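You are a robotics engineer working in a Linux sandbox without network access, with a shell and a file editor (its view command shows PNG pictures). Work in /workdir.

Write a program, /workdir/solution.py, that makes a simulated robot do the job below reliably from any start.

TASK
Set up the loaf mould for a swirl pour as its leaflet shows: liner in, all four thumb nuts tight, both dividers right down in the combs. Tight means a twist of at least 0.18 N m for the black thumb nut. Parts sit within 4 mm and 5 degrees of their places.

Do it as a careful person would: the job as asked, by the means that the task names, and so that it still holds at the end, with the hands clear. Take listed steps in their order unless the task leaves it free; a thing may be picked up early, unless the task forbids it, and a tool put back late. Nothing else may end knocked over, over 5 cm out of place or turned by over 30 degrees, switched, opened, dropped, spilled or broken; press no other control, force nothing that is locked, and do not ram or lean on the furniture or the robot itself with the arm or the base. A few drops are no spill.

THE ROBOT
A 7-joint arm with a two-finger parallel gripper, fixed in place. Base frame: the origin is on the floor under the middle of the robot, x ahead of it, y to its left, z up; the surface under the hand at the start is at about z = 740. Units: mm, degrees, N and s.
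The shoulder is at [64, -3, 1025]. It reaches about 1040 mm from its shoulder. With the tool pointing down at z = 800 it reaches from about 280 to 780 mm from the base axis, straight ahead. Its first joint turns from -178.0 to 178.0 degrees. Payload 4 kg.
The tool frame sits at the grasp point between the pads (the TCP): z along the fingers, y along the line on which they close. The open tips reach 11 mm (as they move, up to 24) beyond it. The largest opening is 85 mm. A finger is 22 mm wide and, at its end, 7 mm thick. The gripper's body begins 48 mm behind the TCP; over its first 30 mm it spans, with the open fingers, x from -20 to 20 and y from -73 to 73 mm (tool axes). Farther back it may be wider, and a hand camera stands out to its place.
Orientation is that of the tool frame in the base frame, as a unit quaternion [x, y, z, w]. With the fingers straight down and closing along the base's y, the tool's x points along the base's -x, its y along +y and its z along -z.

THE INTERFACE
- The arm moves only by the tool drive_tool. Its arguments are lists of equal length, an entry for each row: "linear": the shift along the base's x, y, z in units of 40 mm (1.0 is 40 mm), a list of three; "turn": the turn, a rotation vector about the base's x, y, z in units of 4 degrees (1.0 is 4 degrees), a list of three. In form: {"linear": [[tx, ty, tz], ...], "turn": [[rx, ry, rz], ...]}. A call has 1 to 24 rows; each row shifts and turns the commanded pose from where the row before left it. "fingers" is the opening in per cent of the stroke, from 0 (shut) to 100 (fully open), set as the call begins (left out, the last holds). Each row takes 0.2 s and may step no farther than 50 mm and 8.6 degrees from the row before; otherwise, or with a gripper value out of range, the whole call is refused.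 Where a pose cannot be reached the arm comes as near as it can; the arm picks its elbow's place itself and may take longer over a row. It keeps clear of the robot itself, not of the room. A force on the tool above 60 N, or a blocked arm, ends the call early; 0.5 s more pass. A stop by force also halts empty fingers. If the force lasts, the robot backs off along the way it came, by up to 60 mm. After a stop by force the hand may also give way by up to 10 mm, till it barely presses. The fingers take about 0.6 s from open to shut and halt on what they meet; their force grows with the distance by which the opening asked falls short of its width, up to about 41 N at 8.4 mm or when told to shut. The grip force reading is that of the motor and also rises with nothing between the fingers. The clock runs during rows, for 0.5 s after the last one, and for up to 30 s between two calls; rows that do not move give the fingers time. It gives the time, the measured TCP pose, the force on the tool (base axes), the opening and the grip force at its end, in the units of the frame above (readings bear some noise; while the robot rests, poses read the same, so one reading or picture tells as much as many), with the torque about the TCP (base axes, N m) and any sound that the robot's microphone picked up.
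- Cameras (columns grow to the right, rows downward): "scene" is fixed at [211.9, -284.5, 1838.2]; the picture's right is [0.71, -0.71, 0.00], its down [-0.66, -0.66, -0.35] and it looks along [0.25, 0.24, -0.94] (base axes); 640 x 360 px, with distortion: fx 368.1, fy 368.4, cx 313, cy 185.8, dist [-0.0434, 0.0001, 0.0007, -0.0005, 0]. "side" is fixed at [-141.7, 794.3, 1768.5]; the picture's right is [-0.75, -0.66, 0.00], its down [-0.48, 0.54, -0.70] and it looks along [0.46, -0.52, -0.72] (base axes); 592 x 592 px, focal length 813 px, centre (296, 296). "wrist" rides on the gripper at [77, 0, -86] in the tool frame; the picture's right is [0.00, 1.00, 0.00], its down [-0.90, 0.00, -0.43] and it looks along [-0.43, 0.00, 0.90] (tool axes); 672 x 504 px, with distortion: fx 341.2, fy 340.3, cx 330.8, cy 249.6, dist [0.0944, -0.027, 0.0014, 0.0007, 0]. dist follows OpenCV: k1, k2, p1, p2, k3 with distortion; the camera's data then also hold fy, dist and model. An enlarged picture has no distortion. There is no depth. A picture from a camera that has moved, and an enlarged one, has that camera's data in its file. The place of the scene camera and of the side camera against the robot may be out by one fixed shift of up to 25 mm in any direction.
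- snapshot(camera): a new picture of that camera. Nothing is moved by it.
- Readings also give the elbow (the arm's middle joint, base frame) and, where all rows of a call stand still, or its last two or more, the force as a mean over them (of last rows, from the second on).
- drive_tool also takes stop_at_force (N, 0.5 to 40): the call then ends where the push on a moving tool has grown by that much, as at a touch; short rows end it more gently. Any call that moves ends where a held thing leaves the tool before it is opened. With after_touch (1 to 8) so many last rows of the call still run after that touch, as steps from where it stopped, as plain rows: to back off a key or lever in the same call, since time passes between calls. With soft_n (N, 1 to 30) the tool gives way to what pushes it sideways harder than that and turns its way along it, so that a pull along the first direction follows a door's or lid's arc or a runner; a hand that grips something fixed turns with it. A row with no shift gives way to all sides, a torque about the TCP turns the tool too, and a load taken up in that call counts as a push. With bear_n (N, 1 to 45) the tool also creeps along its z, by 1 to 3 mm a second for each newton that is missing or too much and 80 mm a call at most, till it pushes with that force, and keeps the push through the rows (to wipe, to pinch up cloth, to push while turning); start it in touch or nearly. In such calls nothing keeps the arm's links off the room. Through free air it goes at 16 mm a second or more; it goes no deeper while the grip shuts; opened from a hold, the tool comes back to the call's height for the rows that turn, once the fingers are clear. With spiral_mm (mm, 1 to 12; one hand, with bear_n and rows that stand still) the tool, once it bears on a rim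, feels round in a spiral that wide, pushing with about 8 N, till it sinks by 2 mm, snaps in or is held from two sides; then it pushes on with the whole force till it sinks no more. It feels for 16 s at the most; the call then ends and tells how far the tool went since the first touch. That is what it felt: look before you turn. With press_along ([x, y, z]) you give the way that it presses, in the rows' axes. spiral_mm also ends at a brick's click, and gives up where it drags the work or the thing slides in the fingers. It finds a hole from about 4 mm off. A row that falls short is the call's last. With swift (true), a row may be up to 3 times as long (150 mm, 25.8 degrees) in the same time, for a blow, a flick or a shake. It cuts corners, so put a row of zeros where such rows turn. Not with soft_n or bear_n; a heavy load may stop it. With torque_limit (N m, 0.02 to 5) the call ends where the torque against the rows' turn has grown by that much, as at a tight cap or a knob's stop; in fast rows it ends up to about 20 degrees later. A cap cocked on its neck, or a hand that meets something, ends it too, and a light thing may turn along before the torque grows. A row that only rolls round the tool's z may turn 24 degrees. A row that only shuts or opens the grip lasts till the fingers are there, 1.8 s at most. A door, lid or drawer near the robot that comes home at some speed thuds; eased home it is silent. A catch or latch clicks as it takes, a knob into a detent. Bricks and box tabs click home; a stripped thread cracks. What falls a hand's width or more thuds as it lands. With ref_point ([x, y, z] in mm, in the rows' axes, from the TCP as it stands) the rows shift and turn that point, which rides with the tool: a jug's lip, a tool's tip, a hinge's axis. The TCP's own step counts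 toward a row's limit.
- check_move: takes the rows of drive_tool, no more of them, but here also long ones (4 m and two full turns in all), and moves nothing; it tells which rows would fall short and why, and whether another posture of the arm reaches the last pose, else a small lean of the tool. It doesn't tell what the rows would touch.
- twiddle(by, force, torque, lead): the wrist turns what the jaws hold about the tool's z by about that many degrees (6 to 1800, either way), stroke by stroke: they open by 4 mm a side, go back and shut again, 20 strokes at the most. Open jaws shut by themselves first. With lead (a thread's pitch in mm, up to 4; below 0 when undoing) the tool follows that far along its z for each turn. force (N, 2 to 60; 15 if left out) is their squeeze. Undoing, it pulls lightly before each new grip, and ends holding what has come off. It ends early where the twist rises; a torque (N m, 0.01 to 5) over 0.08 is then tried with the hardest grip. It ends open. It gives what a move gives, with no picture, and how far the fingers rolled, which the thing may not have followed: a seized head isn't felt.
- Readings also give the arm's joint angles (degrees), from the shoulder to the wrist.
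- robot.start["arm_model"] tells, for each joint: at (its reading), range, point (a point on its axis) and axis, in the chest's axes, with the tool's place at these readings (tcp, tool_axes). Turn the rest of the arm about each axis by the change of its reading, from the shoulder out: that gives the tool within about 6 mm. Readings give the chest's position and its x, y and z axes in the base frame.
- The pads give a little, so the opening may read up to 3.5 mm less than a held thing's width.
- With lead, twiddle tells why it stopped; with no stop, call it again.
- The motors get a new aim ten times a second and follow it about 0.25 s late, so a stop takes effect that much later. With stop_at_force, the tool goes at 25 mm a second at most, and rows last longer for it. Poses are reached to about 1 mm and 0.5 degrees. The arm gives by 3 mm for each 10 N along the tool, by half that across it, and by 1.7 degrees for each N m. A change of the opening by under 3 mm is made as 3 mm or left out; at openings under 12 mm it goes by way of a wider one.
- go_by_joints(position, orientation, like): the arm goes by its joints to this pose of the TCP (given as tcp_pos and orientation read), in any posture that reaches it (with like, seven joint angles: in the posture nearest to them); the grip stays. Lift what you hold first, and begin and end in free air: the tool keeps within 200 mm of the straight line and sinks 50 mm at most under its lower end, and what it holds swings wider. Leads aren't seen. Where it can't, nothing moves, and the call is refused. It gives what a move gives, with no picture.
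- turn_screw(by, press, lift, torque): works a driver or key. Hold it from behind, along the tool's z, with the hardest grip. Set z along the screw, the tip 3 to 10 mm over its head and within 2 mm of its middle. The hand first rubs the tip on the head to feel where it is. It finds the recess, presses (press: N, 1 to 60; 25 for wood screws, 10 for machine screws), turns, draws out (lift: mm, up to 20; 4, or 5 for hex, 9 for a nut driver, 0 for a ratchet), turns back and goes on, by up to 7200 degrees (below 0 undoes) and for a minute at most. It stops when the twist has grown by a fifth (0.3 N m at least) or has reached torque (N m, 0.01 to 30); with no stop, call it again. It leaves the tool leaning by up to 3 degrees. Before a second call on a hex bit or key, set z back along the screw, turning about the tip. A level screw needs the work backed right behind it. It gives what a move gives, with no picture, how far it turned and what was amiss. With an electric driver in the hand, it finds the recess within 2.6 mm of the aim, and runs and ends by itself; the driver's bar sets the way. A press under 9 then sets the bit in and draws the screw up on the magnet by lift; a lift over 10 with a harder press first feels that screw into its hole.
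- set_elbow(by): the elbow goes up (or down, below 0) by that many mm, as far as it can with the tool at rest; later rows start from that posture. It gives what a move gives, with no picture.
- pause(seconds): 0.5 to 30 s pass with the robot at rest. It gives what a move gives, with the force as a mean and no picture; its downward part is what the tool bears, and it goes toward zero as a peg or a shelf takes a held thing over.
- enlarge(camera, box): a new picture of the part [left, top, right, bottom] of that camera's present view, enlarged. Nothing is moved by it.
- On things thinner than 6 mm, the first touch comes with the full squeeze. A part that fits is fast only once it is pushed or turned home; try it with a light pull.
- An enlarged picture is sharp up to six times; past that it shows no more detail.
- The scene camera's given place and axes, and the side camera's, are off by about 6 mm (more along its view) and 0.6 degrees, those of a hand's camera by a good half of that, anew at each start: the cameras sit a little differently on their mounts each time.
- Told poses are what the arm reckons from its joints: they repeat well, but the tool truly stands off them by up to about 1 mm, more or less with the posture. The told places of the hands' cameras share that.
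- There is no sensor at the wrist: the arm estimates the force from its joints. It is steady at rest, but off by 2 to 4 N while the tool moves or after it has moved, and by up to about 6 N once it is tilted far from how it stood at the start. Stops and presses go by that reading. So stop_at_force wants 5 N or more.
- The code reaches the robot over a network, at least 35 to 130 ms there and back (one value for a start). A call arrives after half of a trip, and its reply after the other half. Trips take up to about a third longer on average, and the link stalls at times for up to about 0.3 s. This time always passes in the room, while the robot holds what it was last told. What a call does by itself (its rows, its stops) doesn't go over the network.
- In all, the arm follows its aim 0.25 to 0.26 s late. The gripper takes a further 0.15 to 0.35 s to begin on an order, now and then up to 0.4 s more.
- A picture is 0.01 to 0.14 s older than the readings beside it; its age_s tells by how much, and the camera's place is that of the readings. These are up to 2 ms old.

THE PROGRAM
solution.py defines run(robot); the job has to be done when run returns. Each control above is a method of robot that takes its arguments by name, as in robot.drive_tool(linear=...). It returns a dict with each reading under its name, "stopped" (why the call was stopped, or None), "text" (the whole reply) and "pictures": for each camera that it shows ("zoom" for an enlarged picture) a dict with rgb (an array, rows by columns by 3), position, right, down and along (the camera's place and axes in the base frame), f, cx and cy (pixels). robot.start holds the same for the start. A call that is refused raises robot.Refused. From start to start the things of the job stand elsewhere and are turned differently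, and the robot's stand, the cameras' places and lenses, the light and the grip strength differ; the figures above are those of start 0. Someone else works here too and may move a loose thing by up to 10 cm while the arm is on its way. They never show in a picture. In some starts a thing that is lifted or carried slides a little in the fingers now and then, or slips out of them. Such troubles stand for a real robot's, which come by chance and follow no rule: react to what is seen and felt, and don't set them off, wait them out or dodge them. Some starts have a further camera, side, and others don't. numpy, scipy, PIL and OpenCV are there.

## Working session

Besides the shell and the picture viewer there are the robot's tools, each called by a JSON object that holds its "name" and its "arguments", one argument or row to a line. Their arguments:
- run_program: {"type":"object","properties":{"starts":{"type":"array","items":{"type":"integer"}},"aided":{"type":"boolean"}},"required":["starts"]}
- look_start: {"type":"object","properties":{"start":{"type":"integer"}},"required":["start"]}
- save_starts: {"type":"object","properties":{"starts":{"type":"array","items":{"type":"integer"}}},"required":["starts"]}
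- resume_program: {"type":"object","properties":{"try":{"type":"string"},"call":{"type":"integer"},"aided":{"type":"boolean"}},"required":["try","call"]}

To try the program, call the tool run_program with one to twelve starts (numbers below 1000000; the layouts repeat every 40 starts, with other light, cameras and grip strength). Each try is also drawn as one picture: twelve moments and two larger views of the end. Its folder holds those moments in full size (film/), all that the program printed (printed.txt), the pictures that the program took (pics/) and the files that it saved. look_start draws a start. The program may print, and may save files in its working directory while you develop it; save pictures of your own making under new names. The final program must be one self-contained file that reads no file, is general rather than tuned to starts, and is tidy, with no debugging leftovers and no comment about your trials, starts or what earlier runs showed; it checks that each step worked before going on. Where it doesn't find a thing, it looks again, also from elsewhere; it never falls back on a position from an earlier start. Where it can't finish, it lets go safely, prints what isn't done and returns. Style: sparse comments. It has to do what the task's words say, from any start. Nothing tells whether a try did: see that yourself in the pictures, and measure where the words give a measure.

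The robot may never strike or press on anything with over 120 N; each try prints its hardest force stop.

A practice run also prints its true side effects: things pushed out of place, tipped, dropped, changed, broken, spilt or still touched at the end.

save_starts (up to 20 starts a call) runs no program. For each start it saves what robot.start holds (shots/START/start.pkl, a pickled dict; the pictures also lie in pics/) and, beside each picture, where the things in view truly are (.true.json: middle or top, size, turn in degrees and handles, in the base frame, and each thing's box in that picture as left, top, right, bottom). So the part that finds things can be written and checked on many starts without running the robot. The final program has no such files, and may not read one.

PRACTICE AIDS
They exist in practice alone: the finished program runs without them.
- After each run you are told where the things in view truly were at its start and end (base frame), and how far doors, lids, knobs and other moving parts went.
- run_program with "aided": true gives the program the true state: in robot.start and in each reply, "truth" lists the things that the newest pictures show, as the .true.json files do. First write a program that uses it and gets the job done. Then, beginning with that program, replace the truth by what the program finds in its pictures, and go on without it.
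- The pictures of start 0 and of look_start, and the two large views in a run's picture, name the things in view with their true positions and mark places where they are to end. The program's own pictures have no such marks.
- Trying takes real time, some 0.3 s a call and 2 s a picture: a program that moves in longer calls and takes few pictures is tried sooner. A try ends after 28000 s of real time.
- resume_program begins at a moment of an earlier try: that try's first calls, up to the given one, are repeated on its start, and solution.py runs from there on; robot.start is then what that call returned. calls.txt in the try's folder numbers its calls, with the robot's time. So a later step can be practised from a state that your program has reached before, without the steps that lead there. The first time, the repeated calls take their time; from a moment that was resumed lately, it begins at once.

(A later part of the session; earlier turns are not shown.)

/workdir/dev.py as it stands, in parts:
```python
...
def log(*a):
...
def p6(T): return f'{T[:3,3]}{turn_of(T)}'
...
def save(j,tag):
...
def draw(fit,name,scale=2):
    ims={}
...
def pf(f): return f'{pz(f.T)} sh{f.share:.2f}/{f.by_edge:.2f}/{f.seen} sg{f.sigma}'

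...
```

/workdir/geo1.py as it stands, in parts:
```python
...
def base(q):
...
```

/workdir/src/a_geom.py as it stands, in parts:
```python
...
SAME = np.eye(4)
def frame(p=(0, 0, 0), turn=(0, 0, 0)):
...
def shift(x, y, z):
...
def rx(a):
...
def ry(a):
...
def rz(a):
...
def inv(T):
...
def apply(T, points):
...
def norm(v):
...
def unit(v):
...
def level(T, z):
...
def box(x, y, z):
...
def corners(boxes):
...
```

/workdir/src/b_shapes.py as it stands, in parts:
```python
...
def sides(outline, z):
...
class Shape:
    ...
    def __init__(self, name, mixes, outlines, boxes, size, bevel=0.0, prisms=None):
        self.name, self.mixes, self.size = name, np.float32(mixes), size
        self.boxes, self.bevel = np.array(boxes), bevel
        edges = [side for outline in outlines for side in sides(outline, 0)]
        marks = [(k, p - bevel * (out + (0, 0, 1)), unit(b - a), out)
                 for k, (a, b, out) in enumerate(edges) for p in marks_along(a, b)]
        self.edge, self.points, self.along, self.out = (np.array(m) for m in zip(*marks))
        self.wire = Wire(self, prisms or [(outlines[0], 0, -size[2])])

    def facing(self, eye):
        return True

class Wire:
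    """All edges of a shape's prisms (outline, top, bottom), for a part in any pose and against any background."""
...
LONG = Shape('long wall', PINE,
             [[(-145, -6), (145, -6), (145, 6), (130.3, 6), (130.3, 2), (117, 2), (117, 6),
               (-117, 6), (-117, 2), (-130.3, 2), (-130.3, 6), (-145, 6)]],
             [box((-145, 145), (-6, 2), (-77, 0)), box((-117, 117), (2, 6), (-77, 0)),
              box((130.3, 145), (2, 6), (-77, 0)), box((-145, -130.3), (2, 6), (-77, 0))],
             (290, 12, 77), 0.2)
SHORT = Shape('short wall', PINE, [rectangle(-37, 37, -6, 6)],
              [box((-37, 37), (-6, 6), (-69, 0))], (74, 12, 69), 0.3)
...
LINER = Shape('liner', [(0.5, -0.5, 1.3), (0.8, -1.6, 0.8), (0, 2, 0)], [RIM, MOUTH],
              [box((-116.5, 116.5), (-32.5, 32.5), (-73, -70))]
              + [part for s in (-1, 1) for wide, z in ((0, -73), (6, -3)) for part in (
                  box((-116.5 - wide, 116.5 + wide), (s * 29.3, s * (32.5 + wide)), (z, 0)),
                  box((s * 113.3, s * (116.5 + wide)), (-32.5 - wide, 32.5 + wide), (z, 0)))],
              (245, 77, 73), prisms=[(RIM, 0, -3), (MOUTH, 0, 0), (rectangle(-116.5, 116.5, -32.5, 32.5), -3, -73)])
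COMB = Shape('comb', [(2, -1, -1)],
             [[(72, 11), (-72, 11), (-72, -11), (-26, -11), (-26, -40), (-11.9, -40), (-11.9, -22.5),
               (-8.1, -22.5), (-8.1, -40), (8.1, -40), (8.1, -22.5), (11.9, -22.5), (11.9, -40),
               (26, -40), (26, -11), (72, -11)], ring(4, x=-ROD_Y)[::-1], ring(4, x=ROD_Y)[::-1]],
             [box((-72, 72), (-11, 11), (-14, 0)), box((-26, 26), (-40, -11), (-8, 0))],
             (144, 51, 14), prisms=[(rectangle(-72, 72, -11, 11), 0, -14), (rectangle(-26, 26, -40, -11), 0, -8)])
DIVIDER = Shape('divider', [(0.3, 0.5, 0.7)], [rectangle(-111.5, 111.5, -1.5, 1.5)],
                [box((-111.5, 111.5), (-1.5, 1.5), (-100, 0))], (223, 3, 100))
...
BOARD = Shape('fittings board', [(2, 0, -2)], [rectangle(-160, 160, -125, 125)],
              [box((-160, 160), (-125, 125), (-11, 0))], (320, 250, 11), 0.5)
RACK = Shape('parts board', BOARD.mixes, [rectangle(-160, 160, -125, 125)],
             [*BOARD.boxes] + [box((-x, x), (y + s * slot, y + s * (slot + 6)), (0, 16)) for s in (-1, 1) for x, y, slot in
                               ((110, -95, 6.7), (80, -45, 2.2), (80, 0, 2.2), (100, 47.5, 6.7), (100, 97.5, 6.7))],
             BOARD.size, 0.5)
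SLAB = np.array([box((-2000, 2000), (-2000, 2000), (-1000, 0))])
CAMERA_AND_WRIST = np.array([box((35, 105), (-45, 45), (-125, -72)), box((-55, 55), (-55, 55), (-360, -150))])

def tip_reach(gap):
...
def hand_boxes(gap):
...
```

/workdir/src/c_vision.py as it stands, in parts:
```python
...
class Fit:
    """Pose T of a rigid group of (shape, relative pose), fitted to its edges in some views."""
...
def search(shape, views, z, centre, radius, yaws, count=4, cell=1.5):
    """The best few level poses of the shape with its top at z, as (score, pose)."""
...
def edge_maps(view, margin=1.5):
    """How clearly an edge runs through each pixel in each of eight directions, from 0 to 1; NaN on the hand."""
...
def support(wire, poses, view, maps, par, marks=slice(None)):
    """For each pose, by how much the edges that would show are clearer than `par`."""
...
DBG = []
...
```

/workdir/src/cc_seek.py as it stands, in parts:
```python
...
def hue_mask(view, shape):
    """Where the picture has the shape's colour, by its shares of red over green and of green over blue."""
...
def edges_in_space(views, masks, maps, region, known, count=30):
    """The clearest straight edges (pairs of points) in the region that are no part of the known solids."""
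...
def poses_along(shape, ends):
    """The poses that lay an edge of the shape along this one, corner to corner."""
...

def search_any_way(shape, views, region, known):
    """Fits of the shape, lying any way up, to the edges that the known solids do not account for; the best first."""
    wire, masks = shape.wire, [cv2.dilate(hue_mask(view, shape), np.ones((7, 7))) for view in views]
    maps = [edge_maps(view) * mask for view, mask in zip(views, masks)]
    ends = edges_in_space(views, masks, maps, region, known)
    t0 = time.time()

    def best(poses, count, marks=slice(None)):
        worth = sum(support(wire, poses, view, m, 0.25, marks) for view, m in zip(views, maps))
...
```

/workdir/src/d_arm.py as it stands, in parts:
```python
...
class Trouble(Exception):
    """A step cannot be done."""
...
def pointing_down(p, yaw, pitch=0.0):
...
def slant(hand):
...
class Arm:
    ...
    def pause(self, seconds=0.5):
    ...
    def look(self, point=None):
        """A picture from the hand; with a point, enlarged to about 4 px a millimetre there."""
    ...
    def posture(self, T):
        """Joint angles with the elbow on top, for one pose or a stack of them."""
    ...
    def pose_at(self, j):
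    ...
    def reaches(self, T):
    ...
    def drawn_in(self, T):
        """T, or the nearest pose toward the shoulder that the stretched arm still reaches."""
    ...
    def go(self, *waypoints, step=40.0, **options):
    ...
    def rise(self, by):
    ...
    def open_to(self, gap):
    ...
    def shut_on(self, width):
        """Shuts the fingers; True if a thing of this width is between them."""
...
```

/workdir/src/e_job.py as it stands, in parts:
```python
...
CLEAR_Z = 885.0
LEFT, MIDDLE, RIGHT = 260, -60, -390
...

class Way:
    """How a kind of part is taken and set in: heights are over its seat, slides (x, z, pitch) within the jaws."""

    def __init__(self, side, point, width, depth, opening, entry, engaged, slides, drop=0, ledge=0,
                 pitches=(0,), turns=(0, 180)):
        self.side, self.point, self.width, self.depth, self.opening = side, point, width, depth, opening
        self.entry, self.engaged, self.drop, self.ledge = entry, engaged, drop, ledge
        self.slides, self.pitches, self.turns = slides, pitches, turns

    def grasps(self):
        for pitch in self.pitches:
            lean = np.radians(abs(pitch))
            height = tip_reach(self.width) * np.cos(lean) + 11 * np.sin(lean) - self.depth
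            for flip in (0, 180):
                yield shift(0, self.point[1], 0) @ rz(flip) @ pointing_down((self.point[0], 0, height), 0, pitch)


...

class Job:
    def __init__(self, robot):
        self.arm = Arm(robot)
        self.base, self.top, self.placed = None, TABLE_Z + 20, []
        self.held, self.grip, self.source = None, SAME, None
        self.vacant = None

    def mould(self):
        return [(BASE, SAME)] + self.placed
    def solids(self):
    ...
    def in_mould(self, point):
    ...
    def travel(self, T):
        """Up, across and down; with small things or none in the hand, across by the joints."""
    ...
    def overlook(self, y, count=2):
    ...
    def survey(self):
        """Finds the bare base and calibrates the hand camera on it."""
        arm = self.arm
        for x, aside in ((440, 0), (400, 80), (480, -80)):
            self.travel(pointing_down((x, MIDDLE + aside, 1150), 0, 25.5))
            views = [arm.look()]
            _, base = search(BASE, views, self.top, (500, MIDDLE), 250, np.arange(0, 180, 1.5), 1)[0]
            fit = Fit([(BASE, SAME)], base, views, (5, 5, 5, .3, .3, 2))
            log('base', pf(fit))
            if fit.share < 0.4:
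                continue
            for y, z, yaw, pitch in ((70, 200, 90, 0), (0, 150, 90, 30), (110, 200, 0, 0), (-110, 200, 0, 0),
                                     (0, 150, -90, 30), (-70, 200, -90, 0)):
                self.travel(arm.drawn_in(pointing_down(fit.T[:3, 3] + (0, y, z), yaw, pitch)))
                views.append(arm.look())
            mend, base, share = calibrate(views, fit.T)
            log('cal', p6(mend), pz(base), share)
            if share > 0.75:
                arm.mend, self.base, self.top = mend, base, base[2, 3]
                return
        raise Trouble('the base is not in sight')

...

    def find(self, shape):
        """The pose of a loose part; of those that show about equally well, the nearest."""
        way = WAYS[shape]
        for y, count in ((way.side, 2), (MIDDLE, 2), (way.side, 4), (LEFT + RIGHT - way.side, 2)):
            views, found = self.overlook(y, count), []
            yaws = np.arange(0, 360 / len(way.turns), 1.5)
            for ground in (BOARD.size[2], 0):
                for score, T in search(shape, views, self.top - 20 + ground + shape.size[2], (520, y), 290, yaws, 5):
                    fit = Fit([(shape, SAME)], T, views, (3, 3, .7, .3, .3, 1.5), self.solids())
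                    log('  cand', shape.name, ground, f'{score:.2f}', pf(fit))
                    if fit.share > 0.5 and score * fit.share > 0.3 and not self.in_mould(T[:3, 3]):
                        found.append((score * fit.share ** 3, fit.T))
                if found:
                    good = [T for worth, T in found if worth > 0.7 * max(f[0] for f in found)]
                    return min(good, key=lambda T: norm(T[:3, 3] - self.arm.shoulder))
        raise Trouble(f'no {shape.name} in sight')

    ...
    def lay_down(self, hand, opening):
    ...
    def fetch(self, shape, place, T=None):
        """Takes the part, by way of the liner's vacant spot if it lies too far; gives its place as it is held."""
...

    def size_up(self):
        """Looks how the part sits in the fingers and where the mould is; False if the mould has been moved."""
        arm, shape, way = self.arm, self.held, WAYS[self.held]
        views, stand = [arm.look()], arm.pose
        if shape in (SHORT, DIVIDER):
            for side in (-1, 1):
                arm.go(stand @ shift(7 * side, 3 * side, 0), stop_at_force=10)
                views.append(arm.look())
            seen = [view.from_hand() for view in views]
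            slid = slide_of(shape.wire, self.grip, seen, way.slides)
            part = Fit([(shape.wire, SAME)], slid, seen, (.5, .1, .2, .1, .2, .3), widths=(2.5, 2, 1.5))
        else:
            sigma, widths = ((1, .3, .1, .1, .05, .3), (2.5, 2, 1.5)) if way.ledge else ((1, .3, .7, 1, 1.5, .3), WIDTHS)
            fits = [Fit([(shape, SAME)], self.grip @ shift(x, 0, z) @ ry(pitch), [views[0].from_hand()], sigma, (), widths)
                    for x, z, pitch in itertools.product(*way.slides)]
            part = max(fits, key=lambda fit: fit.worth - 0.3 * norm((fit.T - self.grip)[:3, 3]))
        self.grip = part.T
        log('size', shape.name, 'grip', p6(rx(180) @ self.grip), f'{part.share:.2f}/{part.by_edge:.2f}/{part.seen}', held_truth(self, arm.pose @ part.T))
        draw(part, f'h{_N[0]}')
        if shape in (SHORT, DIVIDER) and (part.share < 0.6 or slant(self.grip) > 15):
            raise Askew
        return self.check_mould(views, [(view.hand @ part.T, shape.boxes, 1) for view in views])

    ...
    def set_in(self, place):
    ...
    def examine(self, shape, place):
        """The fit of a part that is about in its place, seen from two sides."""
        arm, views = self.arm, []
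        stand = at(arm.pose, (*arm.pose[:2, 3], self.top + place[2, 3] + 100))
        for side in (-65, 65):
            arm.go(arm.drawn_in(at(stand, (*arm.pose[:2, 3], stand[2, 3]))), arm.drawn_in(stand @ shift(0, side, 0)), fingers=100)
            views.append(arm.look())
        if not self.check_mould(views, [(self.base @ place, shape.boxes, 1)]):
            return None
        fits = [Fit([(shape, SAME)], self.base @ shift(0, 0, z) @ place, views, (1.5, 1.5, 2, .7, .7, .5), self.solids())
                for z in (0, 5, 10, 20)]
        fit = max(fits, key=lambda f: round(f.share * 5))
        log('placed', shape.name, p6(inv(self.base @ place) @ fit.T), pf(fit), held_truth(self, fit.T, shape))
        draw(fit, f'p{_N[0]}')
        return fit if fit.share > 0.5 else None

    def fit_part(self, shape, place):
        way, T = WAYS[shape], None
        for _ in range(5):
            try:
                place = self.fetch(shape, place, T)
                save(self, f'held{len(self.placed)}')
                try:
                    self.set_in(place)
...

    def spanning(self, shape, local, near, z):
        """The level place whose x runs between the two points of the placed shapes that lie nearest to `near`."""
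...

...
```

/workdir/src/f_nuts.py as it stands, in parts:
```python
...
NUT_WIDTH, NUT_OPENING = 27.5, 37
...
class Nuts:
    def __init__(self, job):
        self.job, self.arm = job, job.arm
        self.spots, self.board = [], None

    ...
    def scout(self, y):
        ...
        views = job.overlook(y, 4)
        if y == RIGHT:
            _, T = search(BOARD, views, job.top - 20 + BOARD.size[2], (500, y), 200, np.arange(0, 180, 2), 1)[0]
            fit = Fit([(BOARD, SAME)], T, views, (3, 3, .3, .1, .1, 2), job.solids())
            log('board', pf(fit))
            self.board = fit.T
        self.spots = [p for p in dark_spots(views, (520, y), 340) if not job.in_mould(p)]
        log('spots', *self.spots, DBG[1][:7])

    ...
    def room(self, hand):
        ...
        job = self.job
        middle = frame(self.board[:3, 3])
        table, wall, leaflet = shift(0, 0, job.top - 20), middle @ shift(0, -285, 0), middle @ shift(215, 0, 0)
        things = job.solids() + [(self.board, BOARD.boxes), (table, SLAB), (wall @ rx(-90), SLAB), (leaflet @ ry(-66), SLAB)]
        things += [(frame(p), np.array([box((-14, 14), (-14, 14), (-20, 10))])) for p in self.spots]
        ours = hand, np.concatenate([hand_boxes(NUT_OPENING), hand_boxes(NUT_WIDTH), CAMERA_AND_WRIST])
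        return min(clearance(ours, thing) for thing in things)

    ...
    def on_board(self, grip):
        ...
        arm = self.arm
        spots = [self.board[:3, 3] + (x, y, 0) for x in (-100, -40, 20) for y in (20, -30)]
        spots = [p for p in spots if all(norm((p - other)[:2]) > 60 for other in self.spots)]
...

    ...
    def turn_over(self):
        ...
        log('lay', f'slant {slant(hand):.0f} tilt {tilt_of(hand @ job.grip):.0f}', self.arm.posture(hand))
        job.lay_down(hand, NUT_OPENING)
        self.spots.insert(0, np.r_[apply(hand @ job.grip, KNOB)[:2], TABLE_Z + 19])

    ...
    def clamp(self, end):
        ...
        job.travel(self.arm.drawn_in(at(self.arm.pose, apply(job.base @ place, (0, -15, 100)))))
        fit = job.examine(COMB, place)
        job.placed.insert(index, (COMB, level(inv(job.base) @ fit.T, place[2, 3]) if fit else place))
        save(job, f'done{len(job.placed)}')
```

```bash
cd /workdir; python3 - <<'E'
def sub(f,a,b):
    s=open(f).read(); assert s.count(a)==1,(f,a,s.count(a)); open(f,'w').write(s.replace(a,b))
B='src/b_shapes.py'
sub(B,'''        self.wire = Wire(self, prisms or [(outlines[0], 0, -size[2])])
''','''        self.wire = Wire(self, prisms or [(outlines[0], 0, -size[2])])
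        self.middle = frame((self.boxes.min((0, 1)) + self.boxes.max((0, 1))) / 2)
        self.flips = [self.middle @ turn @ inv(self.middle) for turn in (SAME, ry(180), rx(180), rz(180))]
''')
C='src/cc_seek.py'
s=open(C).read()
s=s[:s.index('def search_any_way')]+'''def fit_any_way(shape, T, views, solids, sigma=(4, 3, 3, 3, 2, 2)):
    """The fit of all the shape's edges near T; turned over only where that fits clearly better."""
    fits = [Fit([(shape.wire, SAME)], T @ flip, views, sigma, solids, (5, 3, 2, 1.5)) for flip in shape.flips]
    DBG[:] = fits
    return max(fits, key=lambda fit: fit.worth + 5 * (fit is fits[0]))


def search_any_way(shape, views, region, solids, possible):
    """Likely poses of the shape, lying any way up, along the edges that the known solids do not account for."""
    wire, masks = shape.wire, [cv2.dilate(hue_mask(view, shape), np.ones((7, 7))) for view in views]
    maps = [edge_maps(view) * mask for view, mask in zip(views, masks)]

    def best(poses, count, marks=slice(None)):
        worth = sum(support(wire, poses, view, m, 0.25, marks) for view, m in zip(views, maps))
        return poses[np.argsort(-worth)[:count]], worth.max()

    found, distinct = [], []
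    for edge in edges_in_space(views, masks, maps, region, solids):
        poses = poses_along(shape, edge)
        poses = poses[possible(poses)] if len(poses) else poses
        if len(poses):
            poses, _ = best(poses, 150, slice(None, None, len(wire.points) // 30))
            slides = np.array([frame(unit(edge[1] - edge[0]) * d) for d in np.arange(-60, 61, 2)])
            poses, worth = best((slides[:, None] @ best(poses, 4)[0]).reshape(-1, 4, 4), 1)
            found.append((worth, poses[0]))
    for _, T in sorted(found, key=lambda f: -f[0]):
        if all(norm(((T - other) @ shape.middle)[:3, 3]) > 6 for other in distinct):
            distinct.append(T)
    return distinct[:7]
'''
open(C,'w').write(s)

J='src/e_job.py'
s=open(J).read()
s=s[:s.index('class Way')]+'''def opening_for(width):
    return min(width + 13, 85)


def grasp_at(x, y, width, depth, pitch, flip):
    """The hand over a top face with its fingertips this deep below it."""
    lean = np.radians(abs(pitch))
    height = tip_reach(width) * np.cos(lean) + 11 * np.sin(lean) - depth
    return shift(0, y, 0) @ rz(flip) @ pointing_down((x, 0, height), 0, pitch)


class Way:
    """How a kind of part is taken and set in: heights are over its seat, slides (x, z, pitch) within the jaws."""

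    def __init__(self, side, count, point, width, depth, entry, engaged, slides, drop=0, ledge=0,
                 pitches=(0,), turns=(0, 180)):
        self.side, self.count, self.width, self.depth, self.slides = side, count, width, depth, slides
        self.entry, self.engaged, self.drop, self.ledge, self.turns = entry, engaged, drop, ledge, turns
        self.grasps = [grasp_at(*point, width, depth, pitch, flip) for pitch in pitches for flip in (0, 180)]


ROUGH = ((0, -3, 3, -6, 6), (0, -4, -8), (0, -5, 5))
WAYS = {LONG: Way(LEFT, 2, (45, 0), 12, 20, 8, 5.5, (np.arange(-8.4, 8.5, 1.2), [0], [0]), ledge=22, turns=(0,)),
        SHORT: Way(LEFT, 2, (-5, 0), 12, 20, 69, 62,
                   (np.arange(-12, 12.1, 0.5), range(-16, 17), np.r_[-24:-10, -10:10:0.5, 10:25])),
        LINER: Way(RIGHT, 1, (40, 33.9), 9.2, 11, 69, 62, ROUGH, drop=9),
        COMB: Way(RIGHT, 2, (0, -14.5), 51, 11, 28, 2, ROUGH, turns=(0,), pitches=(0, -10, 10, -20, 20, -30, 30, 40, 48)),
        DIVIDER: Way(LEFT, 2, (45, 0), 3, 15, 80, 8,
                     (np.arange(-12, 12.1, 0.5), range(-2, 3), np.arange(-2, 2.1, 0.5)), ledge=10)}


'''+s[s.index('class Job'):]
s=s[:s.index('    def find(self')]+'''    def find_board(self, shape, y):
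        for count in (2, 4):
            views = self.overlook(y, count)
            _, T = search(shape, views, self.top - 20 + shape.size[2], (500, y), 220, np.arange(-45, 45, 1.5), 1)[0]
            fit = Fit([(shape, SAME)], T, views, (3, 3, .3, .1, .1, 2), self.solids())
            log('board', shape.name, pf(fit))
            if fit.share > 0.35:
                return fit.T
        raise Trouble(f'the {shape.name} is not in sight')

    def bounds(self):
        """The table, the plane that the leaflets stand behind and the room's wall, each with its z into the open."""
        rack, board = (self.boards[shape][:3, 3] for shape in (RACK, BOARD))
        return [shift(0, 0, self.top - 20), frame((rack + board) / 2 + (200, 0, 0)) @ ry(-66), frame(board - (0, 285, 0)) @ rx(-90)]

    def furniture(self):
        return [(T, SLAB, 0) for T in self.bounds()] + [(T, shape.boxes, 0) for shape, T in self.boards.items()]

    def find(self, shape):
        """The pose of an upright loose part, or None; of those that show about equally well, the nearest."""
        way = WAYS[shape]
        views, found = self.overlook(way.side), []
        for score, T in search(shape, views, self.top - 20 + BOARD.size[2] + shape.size[2], (520, way.side), 290,
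                               np.arange(0, 360 / len(way.turns), 1.5), 5):
            fit = Fit([(shape, SAME)], T, views, (3, 3, .7, .3, .3, 1.5), self.solids())
            log('  cand', shape.name, f'{score:.2f}', pf(fit))
            if fit.share > 0.5 and score * fit.share > 0.3 and not self.in_mould(T[:3, 3]):
                found.append((score * fit.share ** 3, fit.T))
        good = [T for worth, T in found if worth > 0.7 * max(f[0] for f in found)]
        return min(good, key=lambda T: norm(T[:3, 3] - self.arm.shoulder), default=None)

    def strain(self, hand):
        """How much this pose twists the wrist; infinite if the arm cannot work there."""
        arm = self.arm
        return abs(arm.posture(hand)[6]) if arm.reaches(hand) and arm.reaches(shift(0, 0, 40) @ hand) else np.inf

    def usual_grasps(self, shape, place):
        """For each usual grasp, its cost at the place and the part's turn there."""
        way, goal = WAYS[shape], self.base @ place
        return [(*min((self.strain(goal @ rz(turn) @ grasp) + 30 * slant(grasp), turn) for turn in way.turns), grasp)
                for grasp in way.grasps]

    def close_on(self, shape, T, grasp, width):
        arm = self.arm
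        arm.go(T @ grasp, stop_at_force=10)
        if not arm.stopped and arm.shut_on(width):
            self.held, self.grip, self.source = shape, inv(grasp), arm.pose
            arm.rise(30)
            return True
        self.let_go(opening_for(width))
        return False

    def take(self, shape, T, place):
        """Takes an upright part; gives its place as it is held, or None."""
        arm, way = self.arm, WAYS[shape]
        cost, turn, grasp = min(((cost + self.strain(T @ grasp), turn, grasp)
                                 for cost, turn, grasp in self.usual_grasps(shape, place)), key=lambda o: o[0])
        if cost == np.inf:
            return None
        self.travel(arm.drawn_in(shift(0, 0, 70) @ T @ grasp))
        fit = Fit([(shape, SAME)], T, [arm.look()], (3, 3, .3, .2, .2, 1), self.solids(), (10, 4, 2, 1.5))
        log('hover', shape.name, pf(fit))
        draw(fit, f'f{_N[0]}')
        if fit.share < 0.5:
            return None
        arm.open_to(opening_for(way.width))
        arm.go(shift(0, 0, way.depth + 10) @ fit.T @ grasp, stop_at_force=15)
        return place @ rz(turn) if not arm.stopped and self.close_on(shape, fit.T, grasp, way.width) else None

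    def let_go(self, opening):
        self.arm.open_to(opening)
        self.held = None
        self.arm.go(self.arm.pose @ shift(0, 0, -30), step=12)

    def carry(self, T, floor=CLEAR_Z):
        """Up, round by the joints and down, with the hand and its load over the floor and off the leaflets."""
        arm = self.arm
        points = corners(np.concatenate([hand_boxes(85), CAMERA_AND_WRIST]))
        if self.held:
            points = np.concatenate([points, apply(self.grip, corners(self.held.boxes))])

        def aloft(P):
            for plane in [shift(0, 0, floor - 10)] + self.bounds()[1:]:
                P = frame(plane[:3, 2] * max(10 - apply(inv(plane) @ P, points)[:, 2].min(), 0)) @ P
            return arm.drawn_in(P)

        first, last = (arm.posture(aloft(P)) for P in (arm.pose, T))
        arc = np.linspace(first, last, int(abs(last - first).max() / 7) + 2)
        arm.go(*[aloft(arm.pose_at(joints)) for joints in arc], step=30)
        if abs(arm.reply['joint angles'][2]) > 10:
            arm.take(arm.robot.set_elbow(by=200))
        arm.go(T, step=20)
        log('carried', p6(inv(T) @ arm.pose), arm.posture(T).round(), arm.reply['joint angles'])

    def put_back(self):
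        """Lowers the held part to where it came from and lets it settle between the fingers."""
        self.carry(shift(0, 0, 60) @ self.source)
        self.arm.go(shift(0, 0, -5) @ self.source, stop_at_force=10, step=4)
        self.arm.open_to(self.arm.gap + 4)
        self.let_go(self.arm.gap + 9)

'''+s[s.index('    def size_up'):]
s=s[:s.index('    def fit_part')]+'''    def accept(self, shape, T, place):
        """Counts the part as fitted if T is its place."""
        for turn in WAYS[shape].turns:
            if norm(apply(T, shape.points) - apply(self.base @ place @ rz(turn), shape.points)).max() < 3:
                self.placed.append((shape, level(inv(self.base) @ T, place[2, 3])))
                save(self, f'done{len(self.placed)}')
                return True
        return False

    def fit_part(self, shape, place):
        T, amiss = self.find(shape), WAYS[shape].side
        for _ in range(8):
            try:
                goal = None if T is None else self.take(shape, T, place)
                goal = Rescue(self, shape, place).fetch(amiss) if goal is None else goal
                if goal is None:
                    return
                save(self, f'held{len(self.placed)}')
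                if self.set_in(goal):
                    self.let_go(opening_for(WAYS[shape].width))
                    T = self.examine(shape, goal)
                    if T is not None and self.accept(shape, T, goal):
                        return
                else:
                    log('ASKEW')
                    self.put_back()
                    T = None
            except Slipped:
                log('SLIPPED', shape.name)
                self.held, T = None, None
                save(self, f'slip{_N[0]}')
                self.arm.pause(2)
            amiss = self.arm.pose[1, 3]
        raise Trouble(f'the {shape.name} does not stay in its place')

'''+s[s.index('    def spanning'):]
open(J,'w').write(s)
sub(J,'''        self.vacant = None
''','''        self.boards, self.loose = {}, []
''')
sub(J,'''                arm.mend, self.base, self.top = mend, base, base[2, 3]
''','''                arm.mend, self.base, self.top = mend, base, base[2, 3]
                self.boards = {shape: self.find_board(shape, y) for shape, y in ((BOARD, RIGHT), (RACK, LEFT))}
''')
sub(J,'''        """Looks how the part sits in the fingers and where the mould is; False if the mould has been moved."""''','''        """Looks how the part sits in the fingers and where the mould is; False if the mould has been moved."""''')
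sub(J,"return fit if fit.share > 0.5 else None","return fit.T if fit.share > 0.5 else None")
sub(J,'"""The fit of a part that is about in its place, seen from two sides."""','"""The pose of a part that is about in its place, seen from two sides; None if it is not there."""')
sub(J,'''                if self.set_in(goal):
                    self.let_go(opening_for(WAYS[shape].width))
                    T = self.examine(shape, goal)
                    if T is not None and self.accept(shape, T, goal):
                        return
                else:
                    log('ASKEW')
                    self.put_back()
                    T = None
            except Slipped:''','''                try:
                    self.set_in(goal)
                    self.let_go(opening_for(WAYS[shape].width))
                    T = self.examine(shape, goal)
                except Askew:
                    log('ASKEW')
                    self.put_back()
                    T = None
                if T is not None and self.accept(shape, T, goal):
                    return
            except Slipped:''')
N='src/f_nuts.py'
sub(N,'''        if y == RIGHT:
            _, T = search(BOARD, views, job.top - 20 + BOARD.size[2], (500, y), 200, np.arange(0, 180, 2), 1)[0]
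            fit = Fit([(BOARD, SAME)], T, views, (3, 3, .3, .1, .1, 2), job.solids())
            log('board', pf(fit))
            self.board = fit.T
''','')
sub(N,"self.spots, self.board = [], None","self.spots = []")
sub(N,'''        middle = frame(self.board[:3, 3])
        table, wall, leaflet = shift(0, 0, job.top - 20), middle @ shift(0, -285, 0), middle @ shift(215, 0, 0)
        things = job.solids() + [(self.board, BOARD.boxes), (table, SLAB), (wall @ rx(-90), SLAB), (leaflet @ ry(-66), SLAB)]
        things += [(frame(p), np.array([box((-14, 14), (-14, 14), (-20, 10))])) for p in self.spots]
''','''        things = job.solids() + job.furniture() + [(frame(p), ANY_NUT) for p in self.spots]
''')
sub(N,"spots = [self.board[:3, 3] + (x, y, 0)","spots = [self.job.boards[BOARD][:3, 3] + (x, y, 0)")
sub(N,'''        job.lay_down(hand, NUT_OPENING)
''','''        job.travel(shift(0, 0, 25) @ hand)
        self.arm.go(hand, stop_at_force=10, step=4)
        job.let_go(NUT_OPENING)
''')
sub(N,'''        fit = job.examine(COMB, place)
        job.placed.insert(index, (COMB, level(inv(job.base) @ fit.T, place[2, 3]) if fit else place))''','''        T = job.examine(COMB, place)
        job.placed.insert(index, (COMB, place if T is None else level(inv(job.base) @ T, place[2, 3])))''')
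sub(B,"CAMERA_AND_WRIST =","ANY_NUT = np.array([box((-14, 14), (-14, 14), (-20, 10))])\nCAMERA_AND_WRIST =")
E
grep -h "cand" runs/031_start*/log.txt | awk '{print}' | python3 -c "
import sys,re,collections
d=collections.defaultdict(list)
for l in sys.stdin:
    m=re.search(r'cand (.*) (\d+) (\S+) \[.*sh(\S+?)/',l)
    if m and m[2]=='11': d[m[1]].append((float(m[3]),float(m[4])))
for k,v in d.items(): print(k,sorted([(round(a*b,2),b) for a,b in v if a*b>.22 and b>.45]))
"; grep -h "^.*board" runs/031_start*/log.txt | grep -o "sh0[^ ]*" | tr '\n' ' '
```

```text
long wall [(0.22, 0.58), (0.23, 0.58), (0.38, 1.0), (0.4, 0.86), (0.46, 0.96), (0.48, 0.9), (0.48, 0.96), (0.53, 0.94), (0.54, 0.81), (0.62, 1.0), (0.63, 0.89), (0.63, 0.91), (0.66, 0.99), (0.67, 0.9), (0.67, 0.97), (0.68, 0.96), (0.68, 0.97), (0.69, 0.96), (0.7, 0.96), (0.7, 0.96), (0.7, 0.98), (0.7, 0.98), (0.7, 1.0), (0.71, 0.89), (0.71, 0.97), (0.71, 0.99), (0.72, 0.97), (0.72, 0.98), (0.73, 0.98), (0.73, 0.98), (0.73, 0.98), (0.73, 0.98), (0.73, 0.98), (0.74, 0.97), (0.75, 0.97), (0.76, 0.96), (0.76, 0.97), (0.76, 0.99), (0.76, 1.0), (0.77, 0.97), (0.79, 1.0)]
short wall [(0.27, 0.5), (0.27, 0.5), (0.29, 0.5), (0.29, 0.51), (0.29, 0.51), (0.3, 0.52), (0.3, 0.55), (0.3, 0.55), (0.3, 0.55), (0.31, 0.52), (0.31, 0.57), (0.32, 0.54), (0.32, 0.56), (0.33, 0.52), (0.34, 0.62), (0.35, 0.6), (0.35, 0.62), (0.36, 0.6), (0.36, 0.66), (0.37, 0.66), (0.38, 0.67), (0.38, 0.69), (0.38, 0.71), (0.38, 0.72), (0.39, 0.69), (0.4, 0.67), (0.42, 0.74), (0.42, 0.78), (0.43, 0.76), (0.44, 0.74), (0.45, 0.6), (0.45, 0.74), (0.46, 0.76), (0.46, 0.83), (0.47, 0.79), (0.47, 0.79), (0.48, 0.9), (0.49, 0.81), (0.51, 0.83), (0.52, 0.67), (0.52, 0.81), (0.54, 0.71), (0.56, 0.75), (0.57, 0.77), (0.59, 0.82), (0.64, 0.88), (0.65, 0.87), (0.65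, 0.88), (0.67, 0.92), (0.68, 0.88), (0.68, 0.9), (0.69, 0.89), (0.69, 0.9), (0.69, 0.91), (0.7, 0.91), (0.7, 0.92), (0.7, 0.93), (0.71, 0.91), (0.73, 1.0), (0.73, 1.0), (0.75, 0.95), (0.75, 0.98), (0.75, 1.0), (0.76, 0.96), (0.8, 1.0), (0.82, 1.0)]
liner [(0.62, 0.8), (0.66, 0.93), (0.71, 0.86), (0.73, 0.92), (0.73, 0.94), (0.75, 0.95), (0.78, 0.97), (0.8, 0.97)]
comb [(0.29, 1.0), (0.53, 0.66), (0.57, 0.7), (0.68, 0.82), (0.68, 0.84), (0.69, 0.82), (0.69, 0.84), (0.7, 0.84), (0.7, 0.84), (0.7, 0.84), (0.71, 0.86), (0.72, 0.87), (0.72, 0.88), (0.72, 0.89), (0.73, 0.89), (0.74, 0.88), (0.74, 0.9), (0.76, 0.89), (0.76, 0.9), (0.76, 0.91), (0.77, 0.9), (0.77, 0.94), (0.79, 0.95)]
divider [(0.29, 0.64), (0.3, 0.63), (0.3, 0.74), (0.33, 0.47), (0.33, 0.47), (0.41, 0.95), (0.42, 0.9), (0.43, 0.75), (0.43, 0.93), (0.43, 0.93), (0.44, 0.74), (0.45, 0.74), (0.48, 0.67), (0.48, 0.78), (0.5, 0.78), (0.53, 0.97), (0.6, 0.83), (0.6, 0.93), (0.61, 0.85), (0.62, 1.0), (0.65, 0.87), (0.65, 0.93), (0.65, 0.97), (0.68, 0.92), (0.69, 1.0), (0.7, 0.98), (0.71, 0.92), (0.71, 1.0), (0.73, 0.99), (0.74, 0.96), (0.75, 1.0), (0.79, 1.0)]
sh0.98/0.98/356 sh0.99/0.99/356 sh0.98/0.98/318 sh0.98/0.98/328 sh0.87/0.88/338 sh0.97/0.98/364 sh0.97/0.97/339 sh0.98/0.98/357 sh0.99/0.98/371 
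```

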